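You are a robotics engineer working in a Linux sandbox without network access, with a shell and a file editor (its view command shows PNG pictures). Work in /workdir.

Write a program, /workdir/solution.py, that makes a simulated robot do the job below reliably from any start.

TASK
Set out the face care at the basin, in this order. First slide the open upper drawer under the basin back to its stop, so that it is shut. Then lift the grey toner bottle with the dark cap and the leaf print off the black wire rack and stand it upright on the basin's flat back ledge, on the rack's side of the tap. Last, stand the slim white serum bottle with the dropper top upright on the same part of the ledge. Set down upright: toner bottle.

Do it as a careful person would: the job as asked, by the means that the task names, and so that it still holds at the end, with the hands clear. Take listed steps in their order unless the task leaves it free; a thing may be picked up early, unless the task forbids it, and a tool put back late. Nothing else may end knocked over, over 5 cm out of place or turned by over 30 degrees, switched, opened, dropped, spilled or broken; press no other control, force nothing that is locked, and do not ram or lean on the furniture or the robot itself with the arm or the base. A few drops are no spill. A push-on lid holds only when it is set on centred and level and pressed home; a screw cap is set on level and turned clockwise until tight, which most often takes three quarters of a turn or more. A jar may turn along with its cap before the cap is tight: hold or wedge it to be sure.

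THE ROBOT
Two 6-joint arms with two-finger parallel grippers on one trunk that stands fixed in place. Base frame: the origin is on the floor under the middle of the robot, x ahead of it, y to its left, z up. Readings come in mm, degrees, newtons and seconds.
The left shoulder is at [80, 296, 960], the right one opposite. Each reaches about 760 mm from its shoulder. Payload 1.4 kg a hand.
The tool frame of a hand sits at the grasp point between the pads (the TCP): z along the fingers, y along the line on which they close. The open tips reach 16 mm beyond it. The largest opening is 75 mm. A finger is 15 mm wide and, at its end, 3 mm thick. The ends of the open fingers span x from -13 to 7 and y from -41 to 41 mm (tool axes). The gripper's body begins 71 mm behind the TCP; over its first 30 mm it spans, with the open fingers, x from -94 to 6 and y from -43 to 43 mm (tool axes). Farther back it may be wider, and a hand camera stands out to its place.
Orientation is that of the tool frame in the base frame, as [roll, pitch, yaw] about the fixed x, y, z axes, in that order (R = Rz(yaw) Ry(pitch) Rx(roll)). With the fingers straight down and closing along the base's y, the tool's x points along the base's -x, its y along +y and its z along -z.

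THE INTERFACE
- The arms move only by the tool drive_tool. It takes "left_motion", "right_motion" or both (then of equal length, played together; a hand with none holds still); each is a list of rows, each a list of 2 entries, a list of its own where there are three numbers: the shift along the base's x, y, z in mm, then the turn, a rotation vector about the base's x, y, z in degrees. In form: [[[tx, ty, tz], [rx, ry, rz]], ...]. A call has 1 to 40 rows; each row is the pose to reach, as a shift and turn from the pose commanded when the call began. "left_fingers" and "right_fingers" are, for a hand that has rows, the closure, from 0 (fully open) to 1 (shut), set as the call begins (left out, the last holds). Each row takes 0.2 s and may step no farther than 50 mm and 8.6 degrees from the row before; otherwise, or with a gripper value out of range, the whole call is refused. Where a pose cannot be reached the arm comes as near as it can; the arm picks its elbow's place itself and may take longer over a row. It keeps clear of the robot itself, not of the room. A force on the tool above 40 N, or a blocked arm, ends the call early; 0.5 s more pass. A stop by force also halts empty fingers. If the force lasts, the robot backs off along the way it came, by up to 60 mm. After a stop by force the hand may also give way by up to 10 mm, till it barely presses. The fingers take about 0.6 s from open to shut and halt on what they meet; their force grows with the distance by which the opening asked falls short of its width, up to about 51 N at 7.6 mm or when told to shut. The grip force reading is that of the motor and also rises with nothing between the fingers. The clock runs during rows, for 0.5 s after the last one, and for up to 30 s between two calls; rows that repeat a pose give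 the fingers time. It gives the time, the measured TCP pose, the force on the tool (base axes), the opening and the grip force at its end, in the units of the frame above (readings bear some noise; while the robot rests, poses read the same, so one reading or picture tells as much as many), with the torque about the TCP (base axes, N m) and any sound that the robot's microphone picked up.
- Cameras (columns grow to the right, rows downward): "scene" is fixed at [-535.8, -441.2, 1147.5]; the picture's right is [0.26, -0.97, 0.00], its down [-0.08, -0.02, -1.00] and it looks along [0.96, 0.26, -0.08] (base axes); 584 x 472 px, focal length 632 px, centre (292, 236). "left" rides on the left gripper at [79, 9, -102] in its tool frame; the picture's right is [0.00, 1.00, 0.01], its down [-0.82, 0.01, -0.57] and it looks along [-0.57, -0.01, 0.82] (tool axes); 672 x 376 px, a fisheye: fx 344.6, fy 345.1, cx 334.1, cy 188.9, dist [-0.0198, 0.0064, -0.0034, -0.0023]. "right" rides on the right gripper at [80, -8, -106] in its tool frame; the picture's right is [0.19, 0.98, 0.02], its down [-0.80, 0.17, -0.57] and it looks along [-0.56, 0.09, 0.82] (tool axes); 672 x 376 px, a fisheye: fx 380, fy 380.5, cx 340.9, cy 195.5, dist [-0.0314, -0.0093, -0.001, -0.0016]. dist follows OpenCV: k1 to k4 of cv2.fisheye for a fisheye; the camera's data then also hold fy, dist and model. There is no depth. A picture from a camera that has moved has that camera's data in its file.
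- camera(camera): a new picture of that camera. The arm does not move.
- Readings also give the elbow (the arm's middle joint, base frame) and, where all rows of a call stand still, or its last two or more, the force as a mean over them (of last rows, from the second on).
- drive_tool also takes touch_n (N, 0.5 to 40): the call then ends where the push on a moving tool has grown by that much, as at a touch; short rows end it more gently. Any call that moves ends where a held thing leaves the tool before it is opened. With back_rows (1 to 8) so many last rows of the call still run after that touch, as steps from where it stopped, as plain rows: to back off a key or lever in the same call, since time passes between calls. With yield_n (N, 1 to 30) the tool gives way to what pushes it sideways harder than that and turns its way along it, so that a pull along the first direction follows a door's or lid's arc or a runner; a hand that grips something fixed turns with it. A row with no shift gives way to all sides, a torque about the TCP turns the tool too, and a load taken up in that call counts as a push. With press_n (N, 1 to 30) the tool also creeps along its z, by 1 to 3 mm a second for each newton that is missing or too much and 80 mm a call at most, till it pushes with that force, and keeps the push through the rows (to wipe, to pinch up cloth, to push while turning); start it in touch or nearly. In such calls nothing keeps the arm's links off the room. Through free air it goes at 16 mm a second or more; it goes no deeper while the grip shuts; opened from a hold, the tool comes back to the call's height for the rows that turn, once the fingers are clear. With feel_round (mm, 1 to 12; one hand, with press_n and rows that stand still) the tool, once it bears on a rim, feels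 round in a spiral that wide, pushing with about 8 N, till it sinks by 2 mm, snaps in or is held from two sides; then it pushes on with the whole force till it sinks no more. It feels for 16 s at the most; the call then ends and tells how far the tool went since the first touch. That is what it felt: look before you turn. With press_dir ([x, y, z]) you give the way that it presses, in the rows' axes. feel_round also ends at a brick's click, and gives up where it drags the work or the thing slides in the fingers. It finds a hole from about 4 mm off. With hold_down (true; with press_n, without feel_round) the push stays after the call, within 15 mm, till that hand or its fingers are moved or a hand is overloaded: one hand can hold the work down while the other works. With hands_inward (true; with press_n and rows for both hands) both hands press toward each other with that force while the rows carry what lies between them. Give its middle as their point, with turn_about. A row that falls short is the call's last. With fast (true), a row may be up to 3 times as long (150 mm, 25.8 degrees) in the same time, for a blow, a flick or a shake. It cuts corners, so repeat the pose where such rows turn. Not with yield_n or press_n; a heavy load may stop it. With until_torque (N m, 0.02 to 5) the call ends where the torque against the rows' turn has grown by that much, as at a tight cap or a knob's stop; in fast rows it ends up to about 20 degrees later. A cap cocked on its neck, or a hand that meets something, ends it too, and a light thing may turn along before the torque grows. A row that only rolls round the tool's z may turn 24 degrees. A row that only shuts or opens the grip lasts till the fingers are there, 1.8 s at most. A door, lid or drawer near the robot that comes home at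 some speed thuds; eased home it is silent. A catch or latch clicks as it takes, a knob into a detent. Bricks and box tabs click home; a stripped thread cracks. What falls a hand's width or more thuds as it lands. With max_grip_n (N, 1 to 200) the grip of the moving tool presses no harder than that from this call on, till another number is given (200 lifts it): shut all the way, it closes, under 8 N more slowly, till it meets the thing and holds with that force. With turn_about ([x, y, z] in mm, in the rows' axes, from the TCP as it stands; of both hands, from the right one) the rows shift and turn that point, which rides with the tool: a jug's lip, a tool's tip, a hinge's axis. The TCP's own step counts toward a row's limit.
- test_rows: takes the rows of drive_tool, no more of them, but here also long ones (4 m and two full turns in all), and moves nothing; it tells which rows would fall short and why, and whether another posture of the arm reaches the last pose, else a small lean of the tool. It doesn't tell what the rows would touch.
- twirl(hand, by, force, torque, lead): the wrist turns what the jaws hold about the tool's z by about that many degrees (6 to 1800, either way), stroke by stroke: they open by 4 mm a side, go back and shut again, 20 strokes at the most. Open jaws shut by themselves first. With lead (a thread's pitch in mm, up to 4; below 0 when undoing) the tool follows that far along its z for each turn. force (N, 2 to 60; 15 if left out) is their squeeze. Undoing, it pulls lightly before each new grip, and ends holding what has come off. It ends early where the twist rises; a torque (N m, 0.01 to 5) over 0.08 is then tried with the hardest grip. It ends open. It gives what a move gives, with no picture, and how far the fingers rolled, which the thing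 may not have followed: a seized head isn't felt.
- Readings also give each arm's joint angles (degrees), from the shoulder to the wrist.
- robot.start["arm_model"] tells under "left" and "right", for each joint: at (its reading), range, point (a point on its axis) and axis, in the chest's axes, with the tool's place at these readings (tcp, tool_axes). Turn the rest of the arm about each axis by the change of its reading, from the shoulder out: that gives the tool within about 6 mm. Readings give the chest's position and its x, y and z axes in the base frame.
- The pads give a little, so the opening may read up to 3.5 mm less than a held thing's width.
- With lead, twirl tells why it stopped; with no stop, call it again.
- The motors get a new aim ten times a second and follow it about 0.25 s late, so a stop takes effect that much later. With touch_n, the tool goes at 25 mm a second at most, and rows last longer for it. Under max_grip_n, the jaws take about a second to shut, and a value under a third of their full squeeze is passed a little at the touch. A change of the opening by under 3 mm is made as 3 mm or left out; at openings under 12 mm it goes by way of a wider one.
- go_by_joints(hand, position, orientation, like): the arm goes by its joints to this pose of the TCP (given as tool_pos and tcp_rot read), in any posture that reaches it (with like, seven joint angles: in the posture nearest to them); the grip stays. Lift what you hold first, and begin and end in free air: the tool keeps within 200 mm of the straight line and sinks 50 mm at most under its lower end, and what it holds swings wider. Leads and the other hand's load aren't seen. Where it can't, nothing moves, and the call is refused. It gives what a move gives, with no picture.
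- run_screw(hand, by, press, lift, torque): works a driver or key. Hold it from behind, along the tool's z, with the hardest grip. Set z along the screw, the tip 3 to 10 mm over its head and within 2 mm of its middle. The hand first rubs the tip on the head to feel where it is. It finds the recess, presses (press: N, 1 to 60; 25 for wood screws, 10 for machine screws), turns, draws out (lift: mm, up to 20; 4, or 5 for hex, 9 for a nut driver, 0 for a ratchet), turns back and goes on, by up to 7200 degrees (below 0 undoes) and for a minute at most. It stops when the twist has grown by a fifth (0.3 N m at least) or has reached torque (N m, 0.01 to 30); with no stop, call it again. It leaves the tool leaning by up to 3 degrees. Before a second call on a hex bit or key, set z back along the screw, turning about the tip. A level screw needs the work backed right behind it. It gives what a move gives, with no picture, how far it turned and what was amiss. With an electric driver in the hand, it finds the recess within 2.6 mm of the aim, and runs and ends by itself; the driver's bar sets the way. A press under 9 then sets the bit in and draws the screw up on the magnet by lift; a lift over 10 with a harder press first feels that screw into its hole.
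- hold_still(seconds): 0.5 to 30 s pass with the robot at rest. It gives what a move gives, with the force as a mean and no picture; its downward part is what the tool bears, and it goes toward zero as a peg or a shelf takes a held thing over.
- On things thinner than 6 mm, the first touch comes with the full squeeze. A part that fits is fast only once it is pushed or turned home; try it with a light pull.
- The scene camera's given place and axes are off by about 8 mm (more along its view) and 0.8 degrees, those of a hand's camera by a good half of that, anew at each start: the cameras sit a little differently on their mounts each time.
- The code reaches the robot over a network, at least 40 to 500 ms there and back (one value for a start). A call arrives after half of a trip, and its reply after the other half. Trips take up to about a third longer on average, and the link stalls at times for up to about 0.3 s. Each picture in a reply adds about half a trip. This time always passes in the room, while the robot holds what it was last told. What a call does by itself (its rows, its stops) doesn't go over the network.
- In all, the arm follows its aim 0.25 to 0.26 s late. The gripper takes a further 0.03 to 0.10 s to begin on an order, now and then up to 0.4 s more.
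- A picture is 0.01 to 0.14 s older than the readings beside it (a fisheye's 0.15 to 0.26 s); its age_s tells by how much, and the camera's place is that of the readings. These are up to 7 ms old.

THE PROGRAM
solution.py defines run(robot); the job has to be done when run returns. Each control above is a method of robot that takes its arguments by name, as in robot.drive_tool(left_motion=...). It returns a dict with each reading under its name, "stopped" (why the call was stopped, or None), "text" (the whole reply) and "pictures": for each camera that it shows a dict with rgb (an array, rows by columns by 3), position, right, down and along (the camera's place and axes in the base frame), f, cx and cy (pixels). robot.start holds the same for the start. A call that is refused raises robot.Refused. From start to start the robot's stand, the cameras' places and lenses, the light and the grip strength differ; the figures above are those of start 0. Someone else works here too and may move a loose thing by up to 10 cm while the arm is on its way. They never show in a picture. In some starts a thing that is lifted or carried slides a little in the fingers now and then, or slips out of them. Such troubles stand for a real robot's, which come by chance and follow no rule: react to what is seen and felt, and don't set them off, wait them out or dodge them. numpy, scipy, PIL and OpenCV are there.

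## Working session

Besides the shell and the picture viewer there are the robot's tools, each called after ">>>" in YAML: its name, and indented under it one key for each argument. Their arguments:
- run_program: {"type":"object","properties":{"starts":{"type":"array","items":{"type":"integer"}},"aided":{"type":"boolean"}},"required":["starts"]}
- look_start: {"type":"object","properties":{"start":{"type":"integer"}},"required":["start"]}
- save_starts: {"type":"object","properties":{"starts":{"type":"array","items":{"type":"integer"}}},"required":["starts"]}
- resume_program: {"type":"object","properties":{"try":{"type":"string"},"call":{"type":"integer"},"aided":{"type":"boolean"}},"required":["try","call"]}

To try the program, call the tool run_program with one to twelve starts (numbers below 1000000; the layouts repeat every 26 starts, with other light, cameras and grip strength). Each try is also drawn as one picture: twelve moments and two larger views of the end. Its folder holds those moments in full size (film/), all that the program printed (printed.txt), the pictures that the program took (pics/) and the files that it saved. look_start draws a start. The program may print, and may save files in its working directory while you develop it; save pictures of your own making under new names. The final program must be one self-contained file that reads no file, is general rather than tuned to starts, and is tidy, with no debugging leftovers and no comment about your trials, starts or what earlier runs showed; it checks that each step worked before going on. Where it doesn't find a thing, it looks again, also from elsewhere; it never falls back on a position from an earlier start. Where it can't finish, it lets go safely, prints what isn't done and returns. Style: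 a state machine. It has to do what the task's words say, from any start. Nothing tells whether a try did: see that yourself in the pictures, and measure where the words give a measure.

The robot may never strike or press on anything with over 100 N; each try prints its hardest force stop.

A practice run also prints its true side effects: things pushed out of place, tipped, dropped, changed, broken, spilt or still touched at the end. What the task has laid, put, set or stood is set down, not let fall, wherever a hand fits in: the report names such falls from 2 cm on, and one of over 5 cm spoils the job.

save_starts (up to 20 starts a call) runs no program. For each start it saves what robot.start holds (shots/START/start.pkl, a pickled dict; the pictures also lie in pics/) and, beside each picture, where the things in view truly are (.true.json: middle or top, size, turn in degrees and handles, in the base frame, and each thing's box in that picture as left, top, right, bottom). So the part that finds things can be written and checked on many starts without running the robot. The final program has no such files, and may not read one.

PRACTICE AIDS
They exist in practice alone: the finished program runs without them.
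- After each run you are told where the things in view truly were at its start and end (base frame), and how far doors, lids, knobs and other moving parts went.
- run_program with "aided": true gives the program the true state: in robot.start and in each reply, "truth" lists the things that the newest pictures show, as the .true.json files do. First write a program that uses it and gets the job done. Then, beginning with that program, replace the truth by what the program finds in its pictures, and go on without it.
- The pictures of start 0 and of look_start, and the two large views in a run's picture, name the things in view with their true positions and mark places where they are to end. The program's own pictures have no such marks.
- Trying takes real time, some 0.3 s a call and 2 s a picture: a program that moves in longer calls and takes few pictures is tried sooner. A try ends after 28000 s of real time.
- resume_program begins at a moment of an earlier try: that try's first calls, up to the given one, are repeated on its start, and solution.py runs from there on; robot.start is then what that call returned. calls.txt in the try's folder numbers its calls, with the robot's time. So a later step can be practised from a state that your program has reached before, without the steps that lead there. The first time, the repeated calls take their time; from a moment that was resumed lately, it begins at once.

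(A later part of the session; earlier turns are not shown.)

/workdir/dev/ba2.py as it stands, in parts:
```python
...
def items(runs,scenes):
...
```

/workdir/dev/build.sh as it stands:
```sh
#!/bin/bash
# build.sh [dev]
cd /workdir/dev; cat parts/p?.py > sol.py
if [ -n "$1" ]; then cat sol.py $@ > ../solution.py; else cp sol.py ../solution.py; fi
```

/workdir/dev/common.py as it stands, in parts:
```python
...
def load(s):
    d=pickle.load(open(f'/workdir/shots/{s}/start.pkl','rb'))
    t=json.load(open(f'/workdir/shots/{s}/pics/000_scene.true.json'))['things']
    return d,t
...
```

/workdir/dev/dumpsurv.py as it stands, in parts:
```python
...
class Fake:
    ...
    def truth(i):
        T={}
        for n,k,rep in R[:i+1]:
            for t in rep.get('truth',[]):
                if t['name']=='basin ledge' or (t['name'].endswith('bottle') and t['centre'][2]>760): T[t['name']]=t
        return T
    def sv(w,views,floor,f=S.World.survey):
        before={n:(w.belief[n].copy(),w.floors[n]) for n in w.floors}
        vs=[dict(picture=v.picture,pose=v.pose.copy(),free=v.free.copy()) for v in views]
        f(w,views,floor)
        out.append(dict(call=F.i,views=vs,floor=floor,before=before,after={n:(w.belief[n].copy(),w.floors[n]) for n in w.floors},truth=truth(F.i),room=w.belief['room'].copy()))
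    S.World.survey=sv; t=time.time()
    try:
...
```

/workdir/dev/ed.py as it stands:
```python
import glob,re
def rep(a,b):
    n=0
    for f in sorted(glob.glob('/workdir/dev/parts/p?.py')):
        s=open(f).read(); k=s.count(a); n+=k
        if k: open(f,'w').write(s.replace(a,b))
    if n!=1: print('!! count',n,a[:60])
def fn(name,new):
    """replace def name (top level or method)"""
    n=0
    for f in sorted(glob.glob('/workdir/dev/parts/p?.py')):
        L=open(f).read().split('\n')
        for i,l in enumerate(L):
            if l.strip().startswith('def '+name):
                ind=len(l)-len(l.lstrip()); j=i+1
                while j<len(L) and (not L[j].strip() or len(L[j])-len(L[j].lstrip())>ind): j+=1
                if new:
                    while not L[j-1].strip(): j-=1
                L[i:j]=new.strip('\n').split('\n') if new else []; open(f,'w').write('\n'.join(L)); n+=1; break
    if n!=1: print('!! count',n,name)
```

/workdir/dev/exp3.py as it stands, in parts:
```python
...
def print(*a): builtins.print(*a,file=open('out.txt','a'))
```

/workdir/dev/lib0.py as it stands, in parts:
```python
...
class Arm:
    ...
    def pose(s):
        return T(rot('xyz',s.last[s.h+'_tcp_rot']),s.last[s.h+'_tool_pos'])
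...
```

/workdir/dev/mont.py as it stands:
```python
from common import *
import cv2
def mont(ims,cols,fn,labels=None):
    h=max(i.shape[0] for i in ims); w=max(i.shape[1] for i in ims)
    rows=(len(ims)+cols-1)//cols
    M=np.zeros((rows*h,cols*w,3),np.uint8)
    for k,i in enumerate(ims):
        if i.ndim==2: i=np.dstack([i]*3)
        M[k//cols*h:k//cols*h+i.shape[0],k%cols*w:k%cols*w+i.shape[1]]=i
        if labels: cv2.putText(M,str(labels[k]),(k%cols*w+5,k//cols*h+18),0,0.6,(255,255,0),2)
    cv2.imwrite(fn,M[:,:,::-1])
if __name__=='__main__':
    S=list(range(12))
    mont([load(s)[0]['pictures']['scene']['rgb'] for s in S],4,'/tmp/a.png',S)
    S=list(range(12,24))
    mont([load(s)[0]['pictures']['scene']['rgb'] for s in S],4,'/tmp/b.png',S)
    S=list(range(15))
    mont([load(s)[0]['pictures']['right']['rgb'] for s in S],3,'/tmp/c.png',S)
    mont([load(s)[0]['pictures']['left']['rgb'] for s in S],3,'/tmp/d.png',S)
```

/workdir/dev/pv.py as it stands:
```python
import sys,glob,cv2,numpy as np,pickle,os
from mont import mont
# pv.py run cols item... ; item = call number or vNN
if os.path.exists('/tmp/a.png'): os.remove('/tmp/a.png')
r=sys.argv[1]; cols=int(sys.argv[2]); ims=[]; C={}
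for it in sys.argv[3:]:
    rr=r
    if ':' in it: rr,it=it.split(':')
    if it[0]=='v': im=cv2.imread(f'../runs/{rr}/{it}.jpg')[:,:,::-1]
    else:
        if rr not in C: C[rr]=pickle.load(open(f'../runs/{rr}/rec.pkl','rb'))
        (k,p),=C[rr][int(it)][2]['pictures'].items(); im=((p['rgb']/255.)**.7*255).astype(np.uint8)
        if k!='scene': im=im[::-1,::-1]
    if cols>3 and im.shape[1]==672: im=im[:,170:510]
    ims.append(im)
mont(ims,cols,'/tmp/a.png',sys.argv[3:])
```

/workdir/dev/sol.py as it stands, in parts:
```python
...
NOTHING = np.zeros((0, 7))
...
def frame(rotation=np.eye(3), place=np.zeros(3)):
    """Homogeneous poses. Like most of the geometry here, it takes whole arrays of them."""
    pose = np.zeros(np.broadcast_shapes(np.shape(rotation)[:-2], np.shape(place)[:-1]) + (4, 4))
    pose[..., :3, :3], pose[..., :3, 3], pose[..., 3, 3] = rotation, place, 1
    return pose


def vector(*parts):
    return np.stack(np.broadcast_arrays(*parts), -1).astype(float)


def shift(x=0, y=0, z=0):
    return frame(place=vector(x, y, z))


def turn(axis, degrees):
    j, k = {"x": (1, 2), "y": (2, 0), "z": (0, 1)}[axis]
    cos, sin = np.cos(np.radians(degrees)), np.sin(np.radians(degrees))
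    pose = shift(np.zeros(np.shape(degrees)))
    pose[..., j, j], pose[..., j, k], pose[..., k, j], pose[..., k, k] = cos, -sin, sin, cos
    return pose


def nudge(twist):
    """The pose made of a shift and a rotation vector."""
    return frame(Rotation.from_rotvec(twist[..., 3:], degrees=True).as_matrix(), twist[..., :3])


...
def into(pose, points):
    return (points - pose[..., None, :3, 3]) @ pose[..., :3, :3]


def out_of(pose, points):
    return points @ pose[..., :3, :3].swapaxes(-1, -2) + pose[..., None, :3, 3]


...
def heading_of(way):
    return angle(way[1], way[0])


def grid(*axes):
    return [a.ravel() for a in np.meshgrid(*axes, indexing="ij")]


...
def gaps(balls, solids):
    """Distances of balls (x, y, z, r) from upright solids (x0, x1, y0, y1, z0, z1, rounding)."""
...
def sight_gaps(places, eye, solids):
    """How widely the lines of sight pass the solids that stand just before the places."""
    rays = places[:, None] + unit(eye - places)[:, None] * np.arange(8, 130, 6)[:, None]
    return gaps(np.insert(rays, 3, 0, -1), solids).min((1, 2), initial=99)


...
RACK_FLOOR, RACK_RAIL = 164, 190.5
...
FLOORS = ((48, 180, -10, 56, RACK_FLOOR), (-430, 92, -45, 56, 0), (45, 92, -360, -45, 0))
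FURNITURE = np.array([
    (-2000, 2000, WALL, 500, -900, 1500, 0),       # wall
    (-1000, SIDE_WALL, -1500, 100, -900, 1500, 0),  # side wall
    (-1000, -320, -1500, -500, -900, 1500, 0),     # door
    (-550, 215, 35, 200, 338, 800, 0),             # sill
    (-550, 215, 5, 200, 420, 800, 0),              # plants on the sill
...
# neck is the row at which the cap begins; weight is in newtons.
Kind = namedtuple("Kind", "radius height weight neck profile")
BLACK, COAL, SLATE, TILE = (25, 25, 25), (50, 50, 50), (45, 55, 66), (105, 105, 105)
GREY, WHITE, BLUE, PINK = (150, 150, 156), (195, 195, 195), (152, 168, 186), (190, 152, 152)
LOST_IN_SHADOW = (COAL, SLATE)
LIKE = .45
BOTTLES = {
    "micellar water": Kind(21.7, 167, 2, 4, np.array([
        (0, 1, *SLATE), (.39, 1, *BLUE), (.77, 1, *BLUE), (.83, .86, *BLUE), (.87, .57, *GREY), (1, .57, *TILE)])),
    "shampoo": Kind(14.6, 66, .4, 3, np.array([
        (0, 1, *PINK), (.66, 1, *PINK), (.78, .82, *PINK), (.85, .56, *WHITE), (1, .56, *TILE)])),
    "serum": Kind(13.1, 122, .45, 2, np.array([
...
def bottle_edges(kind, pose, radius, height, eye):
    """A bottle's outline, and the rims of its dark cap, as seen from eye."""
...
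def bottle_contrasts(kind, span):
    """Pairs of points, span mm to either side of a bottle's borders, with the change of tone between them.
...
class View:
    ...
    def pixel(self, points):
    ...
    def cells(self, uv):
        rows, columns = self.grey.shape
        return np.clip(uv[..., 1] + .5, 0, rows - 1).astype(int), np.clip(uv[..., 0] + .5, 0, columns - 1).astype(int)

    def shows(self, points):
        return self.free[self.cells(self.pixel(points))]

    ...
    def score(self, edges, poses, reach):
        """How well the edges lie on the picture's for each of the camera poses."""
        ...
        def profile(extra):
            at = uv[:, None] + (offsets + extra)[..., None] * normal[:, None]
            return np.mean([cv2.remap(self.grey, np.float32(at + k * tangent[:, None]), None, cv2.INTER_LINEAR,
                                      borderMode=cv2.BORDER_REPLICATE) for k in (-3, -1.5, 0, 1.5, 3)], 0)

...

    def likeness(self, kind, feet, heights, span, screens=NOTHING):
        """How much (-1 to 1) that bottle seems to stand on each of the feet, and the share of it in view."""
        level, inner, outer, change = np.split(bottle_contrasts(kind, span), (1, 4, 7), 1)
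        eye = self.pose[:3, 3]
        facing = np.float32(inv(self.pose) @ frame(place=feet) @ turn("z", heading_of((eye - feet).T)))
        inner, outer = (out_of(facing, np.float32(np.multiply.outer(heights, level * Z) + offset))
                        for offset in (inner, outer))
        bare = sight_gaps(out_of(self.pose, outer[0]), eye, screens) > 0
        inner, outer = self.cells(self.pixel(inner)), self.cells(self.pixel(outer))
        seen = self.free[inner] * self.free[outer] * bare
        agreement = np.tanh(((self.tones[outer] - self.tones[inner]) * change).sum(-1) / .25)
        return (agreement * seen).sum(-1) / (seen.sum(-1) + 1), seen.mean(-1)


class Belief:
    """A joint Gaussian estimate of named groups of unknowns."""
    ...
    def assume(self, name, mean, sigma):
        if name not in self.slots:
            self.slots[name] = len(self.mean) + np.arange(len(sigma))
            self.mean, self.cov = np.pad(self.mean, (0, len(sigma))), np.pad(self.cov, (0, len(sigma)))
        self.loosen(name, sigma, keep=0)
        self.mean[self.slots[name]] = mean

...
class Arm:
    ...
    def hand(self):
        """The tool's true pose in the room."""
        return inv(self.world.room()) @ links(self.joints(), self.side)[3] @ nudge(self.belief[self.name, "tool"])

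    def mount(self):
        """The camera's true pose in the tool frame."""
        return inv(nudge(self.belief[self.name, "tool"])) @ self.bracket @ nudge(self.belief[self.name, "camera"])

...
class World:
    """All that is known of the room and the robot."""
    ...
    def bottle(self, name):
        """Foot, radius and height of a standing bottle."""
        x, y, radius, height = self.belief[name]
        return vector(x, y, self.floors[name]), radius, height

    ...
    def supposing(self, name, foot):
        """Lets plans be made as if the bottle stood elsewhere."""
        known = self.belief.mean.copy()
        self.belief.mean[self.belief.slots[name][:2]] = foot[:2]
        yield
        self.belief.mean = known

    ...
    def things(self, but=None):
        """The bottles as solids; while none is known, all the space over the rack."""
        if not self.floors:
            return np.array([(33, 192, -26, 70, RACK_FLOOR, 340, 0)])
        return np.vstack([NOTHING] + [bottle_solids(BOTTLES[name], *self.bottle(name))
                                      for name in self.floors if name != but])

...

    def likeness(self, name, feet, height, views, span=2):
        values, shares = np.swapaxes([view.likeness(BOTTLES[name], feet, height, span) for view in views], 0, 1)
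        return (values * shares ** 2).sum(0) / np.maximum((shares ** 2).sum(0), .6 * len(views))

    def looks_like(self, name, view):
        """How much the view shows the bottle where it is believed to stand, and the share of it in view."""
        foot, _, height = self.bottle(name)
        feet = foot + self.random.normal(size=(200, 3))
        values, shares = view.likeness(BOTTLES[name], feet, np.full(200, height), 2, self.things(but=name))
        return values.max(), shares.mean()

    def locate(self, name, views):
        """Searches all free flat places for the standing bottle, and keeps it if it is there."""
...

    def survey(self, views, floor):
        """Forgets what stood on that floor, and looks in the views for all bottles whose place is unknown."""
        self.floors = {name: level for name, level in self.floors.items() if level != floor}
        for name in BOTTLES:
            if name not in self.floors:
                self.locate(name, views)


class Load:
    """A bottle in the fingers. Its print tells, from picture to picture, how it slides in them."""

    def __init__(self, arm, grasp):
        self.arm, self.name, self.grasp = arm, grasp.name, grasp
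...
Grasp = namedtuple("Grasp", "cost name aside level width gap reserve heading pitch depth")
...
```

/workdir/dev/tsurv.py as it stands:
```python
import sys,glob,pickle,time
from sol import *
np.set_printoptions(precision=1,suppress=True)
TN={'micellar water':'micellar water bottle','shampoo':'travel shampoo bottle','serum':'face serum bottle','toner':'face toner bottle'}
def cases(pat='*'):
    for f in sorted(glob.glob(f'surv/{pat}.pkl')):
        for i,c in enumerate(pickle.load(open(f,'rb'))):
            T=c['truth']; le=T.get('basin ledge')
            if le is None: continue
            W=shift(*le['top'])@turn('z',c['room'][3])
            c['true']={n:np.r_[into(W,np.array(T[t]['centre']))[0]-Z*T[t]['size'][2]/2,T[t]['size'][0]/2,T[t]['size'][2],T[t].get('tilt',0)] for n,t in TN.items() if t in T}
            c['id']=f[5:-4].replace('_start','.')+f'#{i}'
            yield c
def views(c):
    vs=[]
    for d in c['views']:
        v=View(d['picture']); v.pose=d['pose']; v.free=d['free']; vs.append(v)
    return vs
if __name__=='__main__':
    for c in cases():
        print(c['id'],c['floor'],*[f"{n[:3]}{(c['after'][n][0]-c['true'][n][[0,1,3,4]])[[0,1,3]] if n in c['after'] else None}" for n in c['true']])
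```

```bash
cd /workdir/dev && cp -r parts parts014 && python3 - <<'E'
from ed import *
fn('likeness(self, kind, feet','''
    def contrast(self, kind, feet, heights, span, screens=NOTHING):
        """How well (-1 to 1) the colours suit that bottle on each of the feet, and the share of it in view."""
        level, inner, outer, change = np.split(bottle_contrasts(kind, span), (1, 4, 7), 1)
        eye = self.pose[:3, 3]
        facing = np.float32(inv(self.pose) @ frame(place=feet) @ turn("z", heading_of((eye - feet).T)))
        inner, outer = (out_of(facing, np.float32(np.multiply.outer(heights, level * Z) + offset))
                        for offset in (inner, outer))
        bare = sight_gaps(out_of(self.pose, outer[0]), eye, screens) > 0
        inner, outer = self.cells(self.pixel(inner)), self.cells(self.pixel(outer))
        seen = self.free[inner] * self.free[outer] * bare
        agreement = np.tanh(((self.tones[outer] - self.tones[inner]) * change).sum(-1) / .25)
        return (agreement * seen).sum(-1) / (seen.sum(-1) + 1), seen.mean(-1)

    def likeness(self, kind, foot, height, changes, screens=NOTHING):
        """As contrast, but for small changes of x, y and height, and sharper, as the outline counts too."""
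        eye = self.pose[:3, 3]
        edges = bottle_edges(kind, shift(*foot), kind.radius, height, eye)
        places = edges[:, :3]
        edges = edges[(places[:, 2] > foot[2] + RACK_RAIL - RACK_FLOOR) & (sight_gaps(places, eye, screens) > 0)
                      & (self.shows(into(self.pose, places)) > 0)]
        outline = self.score(edges, frame(place=-changes) @ self.pose, 3) / (len(edges) + 1)
        colours, share = self.contrast(kind, foot + changes * (1, 1, 0), height + changes[:, 2], 1, screens)
        return (colours + outline) / 2, share
''')
fn('likeness(self, name, feet','')
fn('looks_like(','''
    def looks_like(self, name, view):
        """How much the view shows the bottle where it is believed to stand, and the share of it in view."""
        foot, _, height = self.bottle(name)
        changes = self.random.normal(size=(200, 3))
        values, shares = view.likeness(BOTTLES[name], foot, height, changes, self.things(but=name))
        return values.max(), shares.mean()
''')
fn('locate(','''
    def sightings(self, name, views):
        """Searches all flat places for the standing bottle, and gives the likeliest few."""
        def jointly(ratings):
            values, shares = np.swapaxes(ratings, 0, 1)
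            return (values * shares ** 2).sum(0) / np.maximum((shares ** 2).sum(0), .6 * len(views))

        kind = BOTTLES[name]
        feet = np.vstack([vector(*grid(np.arange(x0, x1, 3), np.arange(y0, y1, 5), [z]))
                          for x0, x1, y0, y1, z in FLOORS])
        rough = jointly([view.contrast(kind, feet, np.full(len(feet), kind.height), 4) for view in views])
        for _ in range(3):
            foot, height = feet[rough.argmax()], kind.height
            rough[norm((feet - foot) / (12, 30, 1), axis=1) < 1] = -1
            for reach, count in (((9, 26, 7), 3000), ((2, 4, 2), 500)):
                changes = reach * self.random.uniform(-1, 1, (count, 3))
                merit = jointly([view.likeness(kind, foot, height, changes) for view in views])
                merit -= 5 * ((height + changes[:, 2]) / kind.height - 1) ** 2
                foot, height = foot + changes[merit.argmax()] * (1, 1, 0), height + changes[merit.argmax(), 2]
            yield Sighting(merit.max(), name, foot, height)
''')
fn('survey(','''
    def survey(self, views, floor):
        """Forgets what stood on that floor, and looks in the views for all bottles whose place is unknown."""
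        self.floors = {name: level for name, level in self.floors.items() if level != floor}
        found = [each for name in BOTTLES if name not in self.floors for each in self.sightings(name, views)]
        for likeness, name, foot, height in sorted(found, key=lambda each: -each.likeness):
            radius = BOTTLES[name].radius
            taken = self.floors and gaps(np.r_[foot + 30 * Z, radius], self.things()).min() < -8
            if likeness > LIKE and name not in self.floors and not taken:
                x, y, self.floors[name] = foot
                self.belief.assume(name, [x, y, radius, height], [2, 4, .6, 2.5])
''')
rep('Kind = namedtuple("Kind", "radius height weight neck profile")\n','Kind = namedtuple("Kind", "radius height weight neck profile")\nSighting = namedtuple("Sighting", "likeness name foot height")\n')
rep('LIKE = .45','LIKE = .3')
E
./build.sh tail.py; cat > tsurv5.py <<'E'
from tsurv import *
part=int(sys.argv[1]); out=[]
for k,c in enumerate(cases()):
    if k%2!=part or (c['id'].startswith('013.2#') and int(c['id'][6:])>8): continue
    w=World.__new__(World); w.belief=Belief(); w.random=w.belief.random; w.floors={}
    vs=views(c); t0=time.time(); F={n:list(w.sightings(n,vs)) for n in BOTTLES}; w.sightings=lambda n,v:F[n]; w.survey(vs,164)
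    out.append((c['id'],c['floor'],c['true'],{n:[tuple(x) for x in F[n]] for n in F},{n:w.bottle(n) for n in w.floors},time.time()-t0))
pickle.dump(out,open(f'/tmp/s5{part}.pkl','wb'))
E
export OMP_NUM_THREADS=1 OPENBLAS_NUM_THREADS=1; time (python3 tsurv5.py 0 & python3 tsurv5.py 1; wait)
cat > tsurv6.py <<'E'
from tsurv import *
V=pickle.load(open('/tmp/s50.pkl','rb'))+pickle.load(open('/tmp/s51.pkl','rb'))
print(len(V),np.mean([v[-1] for v in V]))
for n in BOTTLES:
  for fl in (164,0):
    T=[];Fa=[];E=[]
    for i,f,tr,F,B,_ in V:
        if n not in tr: continue
        t=tr[n]; free=lambda p:all(norm(p-u[:3])>u[3]+BOTTLES[n].radius-8 for m,u in tr.items() if u[5]<20)
        if f!=fl: continue
        Fa+=[(round(s[0],2),i) for s in F[n] if free(s[2])]
        if t[5]<20 and abs(t[2]-f)<8:
            T.append((round(max([s[0] for s in F[n] if norm(s[2]-t[:3])<7],default=0),2),i)); E.append(norm(B[n][0]-t[:3]) if n in B else 99)
    print(n,fl,len(T),'true',sorted(T)[:4],'false',sorted(Fa)[-3:],'err',np.sort(E)[-4:])
E
python3 tsurv6.py | sed 's/np.float64//g'
```

```text
76 2.464243060664127
micellar water 164 71 true [((0.48), '013.19#0'), ((0.49), '013.2#3'), ((0.51), '013.9#0'), ((0.53), '013.9#1')] false [((0.23), '013.15#2'), ((0.23), '014.36#7'), ((0.28), '014.31#2')] err [ 3.4  3.5  4.6 11.8]
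micellar water 0 0 true [] false [((0.18), '014.36#5'), ((0.18), '014.36#5'), ((0.18), '014.45#5')] err []
shampoo 164 69 true [(0, '014.40#0'), ((0.27), '013.2#7'), ((0.37), '014.45#2'), ((0.38), '013.2#2')] false [((0.3), '014.37#0'), ((0.32), '014.28#0'), ((0.34), '013.17#0')] err [ 5.8  5.8 14.9 99. ]
shampoo 0 0 true [] false [((0.19), '013.2#6'), ((0.22), '013.2#6'), ((0.26), '013.2#8')] err []
serum 164 71 true [((0.37), '014.36#4'), ((0.38), '014.36#6'), ((0.44), '014.36#3'), ((0.48), '014.35#3')] false [((0.35), '012.3#3'), ((0.37), '014.39#1'), ((0.45), '013.15#1')] err [3.7 3.7 4.2 5.8]
serum 0 0 true [] false [((0.24), '013.2#4'), ((0.25), '013.2#4'), ((0.25), '014.45#5')] err []
toner 164 44 true [(0, '014.36#0'), ((0.47), '014.45#0'), ((0.5), '012.15#0'), ((0.51), '012.3#0')] false [((0.26), '013.17#0'), ((0.26), '013.2#7'), ((0.27), '014.31#1')] err [ 3.4  3.9  4.2 13.2]
toner 0 2 true [((0.77), '014.45#5'), ((0.81), '014.36#5')] false [((0.15), '013.2#8'), ((0.16), '013.2#6'), ((0.18), '013.2#8')] err [2.  2.1]
real	1m35.439s
user	3m3.604s
sys	0m3.766s
```

```bash
cd /workdir/dev && python3 - <<'E'
from ed import *
rep('''            foot, height = feet[rough.argmax()], kind.height
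            rough[norm((feet - foot) / (12, 30, 1), axis=1) < 1] = -1
            for reach, count in (((9, 26, 7), 3000), ((2, 4, 2), 500)):
                changes = reach * self.random.uniform(-1, 1, (count, 3))
                merit = jointly([view.likeness(kind, foot, height, changes) for view in views])
                merit -= 5 * ((height + changes[:, 2]) / kind.height - 1) ** 2
                foot, height = foot + changes[merit.argmax()] * (1, 1, 0), height + changes[merit.argmax(), 2]
            yield Sighting(merit.max(), name, foot, height)
''','''            foot, best = feet[rough.argmax()], np.zeros((1, 3))
            rough[norm((feet - foot) / (10, 20, 1), axis=1) < 1] = -1
            for spread, count in (((5, 14, 3.5), 3000), ((1, 2, 1.5), 1000), ((.5, 1, .7), 300)):
                changes = self.random.choice(best, count) + spread * self.random.normal(size=(count, 3))
                merit = jointly([view.likeness(kind, foot, kind.height, changes) for view in views])
                best = changes[np.argsort(5 * (changes[:, 2] / kind.height) ** 2 - merit)[:count // 100]]
            yield Sighting(merit.max(), name, foot + best[0] * (1, 1, 0), kind.height + best[0, 2])
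''')
E
./build.sh tail.py; export OMP_NUM_THREADS=1 OPENBLAS_NUM_THREADS=1; (python3 tsurv5.py 0 & python3 tsurv5.py 1; wait)
cat >> tsurv6.py <<'E'
for i,f,tr,F,B,_ in V:
    for n,t in tr.items():
        if t[5]<20 and abs(t[2]-f)<8 and (n not in B or norm(B[n][0]-t[:3])>6): print(i,n,t[:5],[(round(s[0],2),s[2][:2],round(s[3])) for s in F[n]])
E
python3 tsurv6.py | sed 's/np.float64//g; s/array//g'
```

```text
76 2.708665487013365
micellar water 164 71 true [((0.48), '013.19#0'), ((0.51), '013.2#3'), ((0.51), '013.9#0'), ((0.53), '013.9#1')] false [((0.23), '013.15#2'), ((0.26), '014.36#7'), ((0.28), '014.31#2')] err [2.9 3.  3.5 3.7]
micellar water 0 0 true [] false [((0.18), '014.45#5'), ((0.19), '013.2#4'), ((0.19), '014.36#5')] err []
shampoo 164 69 true [(0, '014.40#0'), ((0.28), '013.2#7'), ((0.37), '013.2#2'), ((0.38), '014.45#2')] false [((0.33), '014.37#0'), ((0.33), '014.37#2'), ((0.33), '014.37#2')] err [ 5.2  5.7 14.9 99. ]
shampoo 0 0 true [] false [((0.21), '014.36#5'), ((0.23), '013.2#6'), ((0.26), '013.2#8')] err []
serum 164 71 true [((0.37), '014.36#4'), ((0.39), '014.36#6'), ((0.45), '014.36#3'), ((0.47), '014.35#3')] false [((0.23), '014.36#6'), ((0.23), '014.45#1'), ((0.41), '012.3#2')] err [3.7 3.7 4.5 4.6]
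serum 0 0 true [] false [((0.25), '013.2#4'), ((0.26), '014.45#5'), ((0.26), '014.45#5')] err []
toner 164 44 true [((0.4), '014.36#0'), ((0.49), '014.45#0'), ((0.51), '012.15#0'), ((0.51), '013.19#0')] false [((0.26), '014.31#2'), ((0.27), '012.15#2'), ((0.27), '013.2#7')] err [3.3 3.5 4.1 4.4]
toner 0 2 true [((0.78), '014.45#5'), ((0.82), '014.36#5')] false [((0.16), '013.2#6'), ((0.16), '013.2#6'), ((0.17), '013.2#8')] err [1.3 1.7]
014.40#0 shampoo [ 56.   -0.7 163.5  15.   69. ] [((0.63), ([ 52.3, -15.1]), 67), ((0.27), ([168.4,  -3.3]), 68), ((0.21), ([-235. ,   35.6]), 68)]
013.2#7 shampoo [ 55.9  -3.6 165.   14.5  66. ] [((0.3), ([167.2,   2.3]), 73), ((0.28), ([57.8, -8.7]), 68), ((0.26), ([-292.6,   36.3]), 68)]
```

```bash
cd /workdir/dev && python3 - <<'E'
from ed import *
rep('''                merit = jointly([view.likeness(kind, foot, kind.height, changes) for view in views])
''','''                bases = np.insert(foot + changes * (1, 1, 0) + Z * kind.radius, 3, kind.radius - 2, 1)
                merit = jointly([view.likeness(kind, foot, kind.height, changes) for view in views])
                merit += gaps(bases, FURNITURE).min(1, initial=0) / 20
''')
E
./build.sh tail.py; sed -i "s/def cases(pat='\*'):/def cases(pat='*',dr='surv'):/; s#glob.glob(f'surv/{pat}.pkl')#glob.glob(f'{dr}/{pat}.pkl')#; s/f\[5:-4\]/f[len(dr)+1:-4]/" tsurv.py
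cat > tlook.py <<'E'
from tsurv import *
out=[]
for c in cases('*','looks'):
    if c['state'].startswith('set_down'): continue
    w=World.__new__(World); w.belief=Belief(); w.random=w.belief.random; w.floors={}
    for n,(b,f) in c['after'].items(): w.floors[n]=f; w.belief.assume(n,b,[1]*4)
    v=views(c)[0]
    for n in w.floors:
        if n not in c['true']: continue
        e=norm(w.bottle(n)[0]-c['true'][n][:3]); a,s=w.looks_like(n,v); d=norm(v.pose[:2,3]-w.bottle(n)[0][:2])
        with w.supposing(n,w.bottle(n)[0]+w.random.choice([-1,1])*X*7): b,_=w.looks_like(n,v)
        out.append((c['id'],c['state'],n,e,a,s,b,d))
pickle.dump(out,open('/tmp/lk.pkl','wb'))
E
cat > tlook2.py <<'E'
import pickle,numpy as np
O=pickle.load(open('/tmp/lk.pkl','rb'))
for n in ('toner','serum','shampoo','micellar water'):
  for st in ('approach','look.<list','look.check'):
    for lo,hi in ((.3,.6),(.6,1.1)):
        S=[o for o in O if o[2]==n and (o[1].startswith(st) or st=='look.<list' and o[1]=='look.find_bottles') and lo<o[5]<hi]
        g=np.array([o[4] for o in S if o[3]<5]); b=np.array([o[6] for o in S if o[3]<5])
        if len(g): print(n[:3],st,lo,len(g),'good',np.sort(g)[:3].round(2),np.median(g).round(2),'shifted',np.median(b).round(2),np.sort(b)[-2:].round(2),'bad',[(round(o[3]),round(float(o[4]),2)) for o in S if o[3]>5][:9])
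E
python3 tlook.py; python3 tlook2.py
```

```text
ton approach 0.3 15 good [0.08 0.15 0.19] 0.42 shifted 0.25 [0.53 0.69] bad []
ton approach 0.6 71 good [-0.01  0.01  0.06] 0.5 shifted 0.2 [0.45 0.49] bad [(12, 0.33), (12, 0.36), (13, 0.34), (13, 0.29), (19, 0.23), (19, 0.18), (19, 0.15), (19, 0.19), (11, 0.24)]
ton look.<list 0.3 1 good [0.71] 0.71 shifted 0.42 [0.42] bad []
ton look.<list 0.6 32 good [0.61 0.64 0.66] 0.77 shifted 0.31 [0.54 0.54] bad [(11, 0.65), (7, 0.85), (15, 0.3), (13, 0.83), (8, 0.65)]
ton look.check 0.6 20 good [0.61 0.63 0.64] 0.73 shifted 0.18 [0.23 0.24] bad []
ser approach 0.3 8 good [0.3  0.34 0.38] 0.52 shifted 0.16 [0.26 0.32] bad []
ser approach 0.6 132 good [0.07 0.1  0.11] 0.35 shifted 0.13 [0.39 0.39] bad []
ser look.<list 0.3 3 good [-0.03  0.21  0.34] 0.21 shifted 0.06 [0.06 0.07] bad []
ser look.<list 0.6 51 good [0.26 0.33 0.34] 0.62 shifted 0.11 [0.17 0.27] bad []
ser look.check 0.3 2 good [0.36 0.54] 0.45 shifted 0.16 [0.1  0.22] bad []
ser look.check 0.6 11 good [0.56 0.61 0.68] 0.75 shifted 0.1 [0.21 0.31] bad [(6, 0.78)]
sha approach 0.3 6 good [-0.03  0.16  0.53] 0.55 shifted 0.13 [0.16 0.21] bad [(94, 0.38), (94, 0.23), (94, 0.12), (94, 0.15)]
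sha approach 0.6 125 good [-0.01  0.01  0.02] 0.33 shifted 0.1 [0.22 0.23] bad []
sha look.<list 0.3 1 good [0.51] 0.51 shifted -0.02 [-0.02] bad [(55, 0.64)]
sha look.<list 0.6 53 good [0.23 0.25 0.32] 0.59 shifted 0.12 [0.23 0.27] bad [(74, -0.03), (75, -0.0)]
sha look.check 0.3 1 good [0.33] 0.33 shifted 0.11 [0.11] bad []
sha look.check 0.6 13 good [0.36 0.4  0.43] 0.48 shifted 0.06 [0.08 0.08] bad []
mic approach 0.3 59 good [0.16 0.18 0.2 ] 0.48 shifted 0.11 [0.26 0.27] bad []
mic approach 0.6 28 good [0.28 0.37 0.38] 0.55 shifted 0.06 [0.19 0.2 ] bad []
mic look.<list 0.6 56 good [0.49 0.5  0.54] 0.69 shifted 0.07 [0.15 0.16] bad []
mic look.check 0.3 5 good [0.52 0.65 0.69] 0.69 shifted 0.08 [0.12 0.17] bad []
mic look.check 0.6 1 good [0.57] 0.57 shifted 0.06 [0.06] bad []
```

```bash
cd /workdir/dev && python3 - <<'E'
from ed import *
rep('def likeness(self, kind, foot, height, changes, screens=NOTHING):','def likeness(self, kind, foot, changes, screens=NOTHING):')
rep('''        edges = bottle_edges(kind, shift(*foot), kind.radius, height, eye)
        places''','''        edges = bottle_edges(kind, shift(*foot), kind.radius, kind.height, eye)
        places''')
rep('foot + changes * (1, 1, 0), height + changes[:, 2], 1, screens)','foot + changes * (1, 1, 0), kind.height + changes[:, 2], 1, screens)')
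rep('view.likeness(kind, foot, kind.height, changes) for','view.likeness(kind, foot, changes) for')
fn('looks_like(','''
    def looks_like(self, name, view):
        """How much the view shows the bottle where it is believed to stand, and the share of it in view."""
        foot, radius, height = self.bottle(name)
        kind, changes = BOTTLES[name]._replace(radius=radius, height=height), self.random.normal(size=(400, 3))
        values, shares = view.likeness(kind, foot, changes * (1, 1.5, 1), self.things(but=name))
        return values.max(), shares.mean()
''')
E
./build.sh tail.py; python3 - <<'E'
s=open('tlook.py').read().replace("out=[]\n","out=[]; k=0\n").replace("    if c['state'].startswith('set_down')","    k=k+1 if c['state'].startswith('appr') else 0\n    if k: c['state']=f'appr{k}'\n    if c['state'].startswith('set_down')")
open('tlook.py','w').write(s)
E
sed -i "s/('approach','look.<list','look.check')/('appr1','appr2')/" tlook2.py; python3 tlook.py; python3 tlook2.py
```

```text
ton appr1 0.3 4 good [0.63 0.64 0.79] 0.72 shifted 0.57 [0.59 0.64] bad []
ton appr1 0.6 21 good [0.47 0.48 0.5 ] 0.65 shifted 0.17 [0.36 0.5 ] bad [(12, 0.36), (19, 0.24), (11, 0.26)]
ton appr2 0.3 2 good [0.42 0.56] 0.49 shifted 0.18 [0.04 0.31] bad []
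ton appr2 0.6 19 good [0.33 0.39 0.4 ] 0.59 shifted 0.14 [0.3 0.5] bad [(12, 0.4), (19, 0.14), (12, 0.17)]
ser appr1 0.3 3 good [0.55 0.59 0.61] 0.59 shifted 0.11 [0.11 0.2 ] bad []
ser appr1 0.6 34 good [0.2  0.22 0.23] 0.48 shifted 0.15 [0.43 0.53] bad []
ser appr2 0.3 2 good [0.43 0.54] 0.49 shifted 0.11 [0.05 0.17] bad []
ser appr2 0.6 33 good [0.15 0.16 0.18] 0.44 shifted 0.14 [0.35 0.43] bad []
sha appr1 0.3 4 good [0.71 0.71 0.78] 0.74 shifted 0.16 [0.16 0.17] bad [(94, 0.32)]
sha appr1 0.6 29 good [0.24 0.28 0.28] 0.42 shifted 0.1 [0.23 0.25] bad []
sha appr2 0.3 1 good [0.61] 0.61 shifted 0.18 [0.18] bad [(94, 0.21)]
sha appr2 0.6 32 good [0.02 0.07 0.1 ] 0.31 shifted 0.1 [0.18 0.2 ] bad []
mic appr1 0.3 8 good [0.24 0.28 0.38] 0.47 shifted 0.07 [0.29 0.38] bad []
mic appr1 0.6 19 good [0.37 0.43 0.48] 0.59 shifted 0.05 [0.13 0.17] bad []
mic appr2 0.3 14 good [0.33 0.34 0.39] 0.53 shifted 0.07 [0.13 0.26] bad []
mic appr2 0.6 7 good [0.28 0.4  0.5 ] 0.55 shifted 0.1 [0.17 0.19] bad []
```

```bash
cd /workdir/dev && cat tplan.py | head -40; cat tplan2.py; cat ../runs/013_start2/printed.txt | tail -20; grep -n "carry" -A6 ../runs/013_start2/out.txt | cut -c1-260 | head -30
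```

```text
import common as c, time, sys
from sol import *
np.set_printoptions(precision=0,suppress=True,linewidth=200)
TN={'toner':'face toner bottle','serum':'face serum bottle','micellar water':'micellar water bottle','shampoo':'travel shampoo bottle'}
class R:
    def camera(s,camera): return s.start
def world(s):
    d,t=c.load(s); W=c.room_of(t); rb=R(); rb.start=d; w=World(rb)
    w.belief.assume('room',[*W[:3,3],angle(W[1,0],W[0,0])],[1]*4); w.opening=80
    for n,k in TN.items():
        b=c.get(t,k,900)
        v=np.r_[into(W,np.array(b['centre']))[0,:2],b['size'][0]/2,b['size'][2]] if b else {'shampoo':[61,-2,14.6,66],'micellar water':[127,26,21.7,167]}[n]
        w.belief.assume(n,v,[1]*4); w.floors[n]=164
    return w
def hpr(M):
    h=angle(M[1,2],M[0,2]); p=angle(-M[2,2],np.hypot(*M[:2,2])); r=inv(aim(M[:3,3],h,p))@M; return np.r_[M[:3,3],h,p,angle(r[1,0],r[0,0])].round().astype(int).tolist()
if __name__=='__main__':
  for s in (map(int,sys.argv[2:]) if sys.argv[2:] else range(26)):
    w=world(s); t0=time.time()
    if sys.argv[1]=='push':
        out=[]
        for a in w.arms:
            p=plan_push(w,a)
            if p.shut is not None: out.append((a.name[0],round(float(p.cost),1),hpr(p.shut),[int(w.clearances(a,a.solve(shift(y=-o)@p.shut)[None],0,np.vstack([FURNITURE,drawer_solids(min(o,80))]))[:,:-FINGERS].min()) for o in(0,105)]))
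        print(s,*out,round(time.time()-t0))
    else:
        w.opening=0; a=w.arms[0]
        for n,wish in (('toner',(-45,10,0)),('serum',(15,0,0))):
            g=plan_grasp(w,a,n,wish); cost,spot,h=plan_spot(w,a,n,g.pitch,wish); grip=inv(g.pose)@shift(*w.bottle(n)[0]); st=shift(z=LIFT)@g.pose
            P=plan_carry(w,a,n,st,grip,spot,h); Q=np.concatenate([between(x,y,4) for x,y in zip([st,*P],P)]); so=np.vstack([w.fixtures(),w.things(n)])
            print(s,n[0],'h,p,d',g.heading,g.pitch,round((inv(g.pose)@np.r_[w.bottle(n)[0][:2],g.pose[2,3],1])[2]),'cl %.1f'%w.clearances(a,a.solve(g.pose)[None],g.gap,so).min(),'jr',int(joint_room(a.solve(g.pose))),'spot',spot[:2],h,'cl',int(w.clearances(a,a.solve(shift(z=-HOVER)@P[-1:]),g.gap,so).min()),'carry jr',int(joint_room(a.solve(Q)).min()),'load %.1f'%gaps(carried(Q@grip,bottle_balls(w,n)),so).min(),'arm %.1f'%w.clearances(a,a.solve(Q),20,so).min(),(P@grip)[0,:3,3],round(time.time()-t0))
            w.belief.mean[w.belief.slots[n][:2]]=spot[:2]; w.floors[n]=0
from tplan import *
class FL(Load):
    def remember(s,v): pass
    def foot(s): return s.origin
for s in map(int,sys.argv[1:]):
    w=world(s); w.opening=0; a=w.arms[0]; a.picture=lambda:None; out=[s]; t0=time.time(); ed=set()
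    if s==9: w.belief.mean[w.belief.slots['shampoo']]=[56,2,14.6,68]; w.belief.mean[w.belief.slots['micellar water']]=[130,27,21.7,160]
    for n in ('toner','serum'):
        out.append('|')
        while 1:
            g=plan_next_grasp(w,a,n,ed); m=g.name; f=w.bottle(m)[0]
            P=hold(f,g.level,g.heading,g.pitch,g.depth); J=a.solve(np.array([P@shift(z=-b) for b in range(0,81,5)]))
            out.append('%s%.1f l%d h%d p%d g%d c%d,%d,%d'%(m[0].upper(),g.cost,g.level,g.heading,g.pitch,g.gap-g.width,w.clearances(a,J,g.gap,w.things(m)).min(),w.clearances(a,J[:1],g.width-3,w.things(m)).min(),w.clearances(a,J,g.gap,w.fixtures()).min()))
            if g.aside is None: break
            out.append((g.aside-f)[:2].round().astype(int)); w.belief.mean[w.belief.slots[m][:2]]=g.aside[:2]; ed.add(m)
        a.hand=lambda:P; L=FL(a,g); del a.hand; w.readings=dict(w.readings,right_finger_gap=g.width)
        spot=plan_spot(w,L,['serum'] if n=='toner' else []); W=plan_carry(w,L,spot); Q=np.concatenate([between(x,y,4) for x,y in zip(W,W[1:])]); so=np.vstack([w.fixtures(),w.things(n)]); J=a.solve(L.tool_at(np.r_[Q,[spot]]))
        out.append('> %d,%d h%d lift%d b%d a%d j%d'%(*spot[:2,3],heading_of(spot[:,0]),W[0,2,3]-164,gaps(carried(Q,bottle_balls(w,n)),so).min(),w.clearances(a,J,g.width,so).min(),joint_room(J).min()))
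        w.belief.mean[w.belief.slots[n][:2]]=spot[:2,3]; w.floors[n]=0
    print(*out,int(time.time()-t0),flush=True)
approach: the serum is no longer where it was
carry: the right arm was stopped: stopped in row 12 (right hand): the held thing left the tool; the commanded pose is now the measured one
find_bottles: the toner is not seen standing anywhere
find_bottles: the toner is not seen standing anywhere
find_bottles: the toner is not seen standing anywhere
find_bottles: the toner is not seen standing anywhere
find_bottles: the toner is not seen standing anywhere
find_bottles: the toner is not seen standing anywhere
Not done: standing the toner on the ledge, standing the serum on the ledge
137:carry
138- 82 t180 r 37 [-32.7 -0.5 273.2 110.1 6.7 1.2] F [0 0 0] g 0.00 tontilt 90 foot [-36.9 9.1 225.4] true[100.1 17.8 -263.3] stopped in row 12 (right hand): the held thing left the tool; the commanded pose is now the measured one heard: thud
139-recover
140- 83 t181 r 1 [-32.7 -0.5 273.2 110.1 6.7 1.2] F [1 0 -1] g 0.00 tontilt 90 
141- 84 t182 r 4 [-32.8 -0.6 273.2 110.1 6.7 1.2] F [2 0 0] g 49.40 tontilt 90 
142- 85 t185 r 11 [-5.9 -74.9 280. 110.2 7. 0.8] F [-6 5 3] g 49.40 tontilt 90 
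143-find_bottles
```

```bash
cd /workdir/dev && grep -n "^grip" -A22 ../runs/014_start37/out.txt | cut -c1-200 | sed -n '24,60p'; grep -n camera ../runs/014_start37/calls.txt | cut -c1-40 | tr '\n' ' ' | tail -c 900
```

```text
--
112:grip
113- 67 t162 r 4 [68.6 26.4 209.8 76.1 21.2 -0. ] F [-3 1 0] g 38.60 
114-lift
115- 69 t167 r 6 [66.6 31.9 258.9 83.8 21.2 -0.1] F [5 -4 -6] g 38.30 foot [67.6 41. 213.1] true[-0.1 -2.2 -28.1] 
116- v24 track 0.29 [0. 0. 0. 0. 0. 0.] 1222
117-carry
118- 71 t176 r 35 [-48.9 -9.5 75.6 98.4 20.4 1.4] F [-7 3 -1] g 38.10 foot [-51.3 0.2 29.9] true[-1.1 -1.5 -28.9] 
119-set_down
120- v25 track 0.66 [0. 0. 0. 0. 0. 0.] 1304
121- v26 n 177 jump [1.5 0.7 0.5] se[172.9 5.1 13.7 118.8]
122- 73 t179 r 5 [-51. -7.2 74.3 98.5 19.4 2. ] F [0 -2 3] g 38.10 tontilt 2 foot [-53.9 3.2 28.8] true[-0.5 -0.8 -27.7] 
123- 74 t181 r 5 [-51.3 -6.8 74.1 98.5 19. 2.1] F [2 -2 4] g 38.10 tontilt 3 foot [-54.3 3.9 28.7] true[-0.9 -0.4 -27.6] 
124- 75 t183 r 5 [-51.3 -6.5 73.3 98.5 18.9 2.2] F [0 -1 7] g 38.10 tontilt 3 foot [-54.4 4.3 27.9] true[-0.9 -0.6 -26.8] 
125- 76 t185 r 5 [-51. -6.2 72.9 98.4 18.9 2.5] F [7 -5 7] g 38.30 tontilt 3 foot [-54.3 4.5 27.5] true[-0.6 -0.3 -26.4] 
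126- 77 t186 r 4 [-51.8 -3.9 73.2 98.1 19.6 2.1] F [0 -1 4] g 38.10 tontilt 2 foot [-54.7 6.3 27.7] true[-1.1 -1.2 -26.7] 
127- 78 t188 r 5 [-51.5 -3.8 73. 98.3 19.4 2.4] F [-2 1 4] g 38.10 tontilt 3 foot [-54.7 6.6 27.5] true[-1.4 -1.3 -26.5] 
128- 79 t190 r 6 [-51.1 -3.5 72.9 98.2 19.3 2.3] F [-1 0 5] g 38.10 tontilt 3 foot [-54.2 7. 27.4] true[-1.8 -1.6 -26.4] 
129-release
130- 80 t192 r 1 [-51.7 -3.2 74.1 98.2 19. 2.4] F [3 -2 0] g 38.10 tontilt 3 foot [-54.8 7.5 28.7] true[-1.3 -1.8 -27.6] 
131- 81 t193 r 4 [-51.5 -2.6 74.1 98.2 19. 2.6] F [1 0 0] g 46.20 
132- 82 t196 r 11 [-40.5 -77.3 98.8 98.4 19.3 2.7] F [-7 2 -2] g 46.20 
133-check_ledge
134- 83 t200 r 12 [45.1 -154.9 118.3 94.8 35. 9.3] F [3 -1 -2] g 75.10 
--
165:grip
166- 98 t240 r 4 [170. 2. 207.9 70.1 20.6 0. ] F [-3 1 2] g 25.40 
167-lift
168- 100 t245 r 7 [166.9 -9.1 257.2 73.1 20.6 -0.2] F [6 -2 -5] g 25.40 foot [168. -6.1 213.3] true[1.2 0.8 1.2] 
169- v35 track 0.93 [0. 0. 0. 0. 0. 0.] 1186
170-carry
171- 102 t254 r 38 [9.4 -17.6 66.7 77.4 20.8 0.4] F [10 -4 0] g 25.40 foot [9.9 -14.6 22.8] true[0.5 -0.1 -2.3] 
172-set_down
173- v36 track 0.82 [-0.3 -0.1 -2. 0.1 -0.2 0.2] 1226
174- v37 n 221 jump [1.1 -0.5 0.6] to[-56.3 3.8 20.9 114.1]
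175- 104 t257 r 3 [10.3 -16.7 54.3 77. 20.8 0.5] F [0 -1 1] g 25.40 foot [10.7 -13.8 8.4] true[-0.4 -0.7 1.1] 
176- 105 t258 r 1 [9.1 -17. 51.6 76.8 21. 0.1] F [-5 2 0] g 25.40 foot [9.7 -14.3 5.7] true[0.2 0.3 0.8] 
1:1 0.2 s camera 2:2 0.8 s camera 3:3 2.0 s camera 5:5 14.8 s camera 7:7 24.0 s camera 23:23 56.2 s camera 25:25 65.8 s camera 27:27 72.1 s camera 30:30 85.2 s camera 32:32 89.5 s camera 34:34 92.9 s camera 37:37 97.7 s camera 40:40 102.5 s camera 42:42 105.1 s camera 50:50 124.4 s camera 52:52 132.7 s camera 55:55 142.4 s camera 57:57 146.7 s camera 59:59 150.0 s camera 64:64 156.8 s camera 68:68 162.6 s camera 70:70 167.5 s camera 72:72 176.1 s camera 84:84 200.0 s camera 86:86 205.7 s camera 88:88 213.8 s camera 91:91 225.7 s camera 93:93 230.0 s camera 95:95 233.2 s camera 97:97 236.6 s camera 99:99 240.1 s camera 101:101 245.1 s camera 103:103 254.1 s camera 113:113 271.4 s camera 
```

```bash
cd /workdir/dev && grep -n -B3 "^carry" ../runs/014_start{28,39}/out.txt | grep -E " t[0-9]+ r" | cut -c1-70; python3 pv.py 014_start37 4 68 70 72 99 && echo ok
```

```text
../runs/014_start28/out.txt-119- 73 t160 r 6 [63.9 28.5 257.3 86.9 9.2
../runs/014_start28/out.txt-171- 105 t235 r 7 [166.4 -10.4 248.1 93.6 
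../runs/014_start39/out.txt-111- 65 t143 r 6 [67.1 34.4 249.6 85.5 9.6
../runs/014_start39/out.txt-113- 67 t144 r 2 [68.1 33.9 255.1 85.7 9.3
../runs/014_start39/out.txt-164- 96 t215 r 6 [165.9 -11.1 249.2 88.6 0
ok
```

```bash
cd /workdir/dev && python3 pv.py 014_start37 4 68 70 72 99 014_start28:72 014_start28:74 014_start39:64 014_start39:66 && echo ok
```

```text
ok
```

View /tmp/a.png

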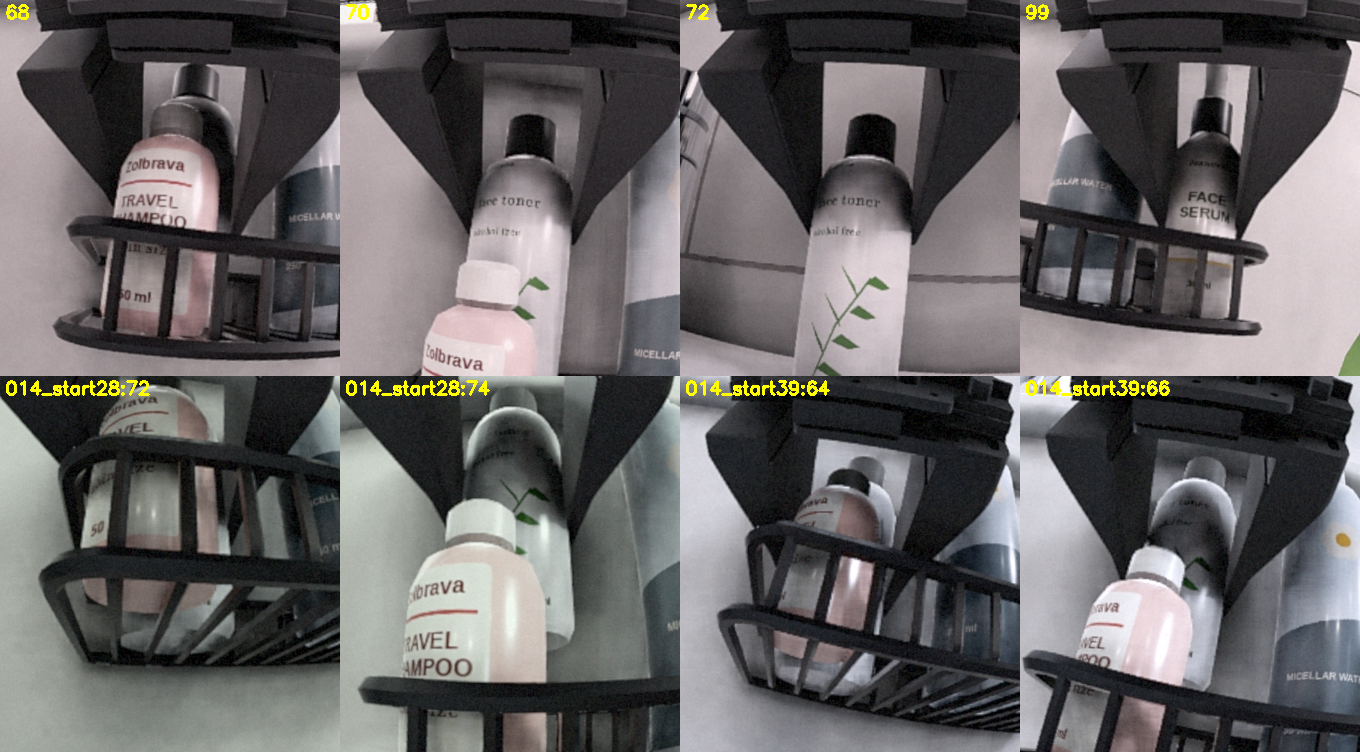

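```bash
cd /workdir/dev && mkdir -p trk && python3 - <<'E'
s=open('dumpsurv.py').read()
a=s.index('    def sv('); b=s.index('; t=time.time()')
s=s[:a]+'''    def tk(l,view,f=S.Load.track):
        w=l.arm.world; vd=lambda v:dict(picture=v.picture,pose=None,free=v.free.copy())
        d=dict(call=F.i,state=sys._getframe(2).f_code.co_name,views=[vd(l.view),vd(view)],name=l.name,grasp=tuple(l.grasp),seat=l.seat.copy(),slip=l.slip.copy(),marks=l.marks,cells=l.cells,skin=l.skin,mount=l.arm.mount(),hand=l.arm.hand(),after={n:(w.belief[n].copy(),w.floors.get(n)) for n in S.BOTTLES if n in w.belief.slots},truth=truth(F.i),room=w.belief['room'].copy())
        r=f(l,view); d['new']=l.slip.copy(); d['fit']=r; out.append(d); return r
    S.Load.track=tk'''+s[b:]
open('dumptrk.py','w').write(s.replace('surv/','trk/'))
E
export OMP_NUM_THREADS=1 OPENBLAS_NUM_THREADS=1
(python3 dumptrk.py ../runs/014_start{45,40,36,28} ../runs/013_start{9,17} > /tmp/d1.txt 2>&1 &); python3 dumptrk.py ../runs/014_start{32,34,35,37,39,31} ../runs/012_start{15,3} | tail -1; cat /tmp/d1.txt | tail -1
```

```text
012_start3 144 145 5 56
013_start17 91 92 4 54
```

```bash
cd /workdir/dev && cat > ttrk.py <<'E'
from tsurv import *
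rng=np.random.default_rng(0)
for c in cases('*','trk'):
    n=c['name']; g=Grasp(*c['grasp'])
    if n not in ('toner','serum'): continue
    v=views(c)[1]; _,_,r,h=c['after'][n][0]; kind=BOTTLES[n]._replace(radius=r,height=h)
    grip=lambda s:c['seat']@nudge(s)@shift(z=-g.level)
    t=c['true'][n]; tz=t[2]+t[4]/2-(c['hand']@grip(np.zeros(6))@shift(z=t[4]/2))[2,3]
    zs=np.arange(-60,6,1.); T=np.repeat(zs,40)[:,None]*np.eye(6)[2]+rng.normal(size=(len(zs)*40,6))*(1.5,.7,.3,.7,2,0)
    P=inv(grip(T))@c['mount']; eye=(inv(grip(np.zeros(6)))@c['mount'])[:3,3]
    e=bottle_edges(kind,np.eye(4),r,h,eye); e=e[e[:,2]>kind.profile[1,0]*h]
    o=[]
    for reach in (5,):
        s=(v.score(e,P,reach)/len(e)).reshape(len(zs),-1).max(1); k=s.argmax(); o+=[zs[k],round(float(s[k]),2),round(float(s[abs(zs-zs[k])>7].max()),2)]
    v.pose=inv(grip(np.zeros(6)))@c['mount']
    a,sh=v.contrast(kind,T[:,:3],np.full(len(T),h),1.5); a=(a*sh).reshape(len(zs),-1).max(1); k=a.argmax(); o+=['|',zs[k],round(float(a[k]),2),round(float(a[abs(zs-zs[k])>7].max()),2)]
    s=s+a; k=s.argmax(); o+=['|',zs[k],round(float(s[k]),2),round(float(s[abs(zs-zs[k])>7].max()),2)]
    bad=abs(o[0]-tz)>5 or abs(o[4]-tz)>5 or abs(o[8]-tz)>5
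    if bad or tz<-5: print(c['id'],c['state'][:3],n[0],int(g.level),'p',g.pitch,'true %.0f'%tz,'old %.0f'%c['new'][2],*o)
    else: print('.',end='')
E
python3 ttrk.py
```

```text
Traceback (most recent call last):
  File "/workdir/dev/ttrk.py", line 4, in <module>
    n=c['name']; g=Grasp(*c['grasp'])
                   ~~~~~^^^^^^^^^^^^^
TypeError: Grasp.__new__() missing 3 required positional arguments: 'heading', 'pitch', and 'depth'
```

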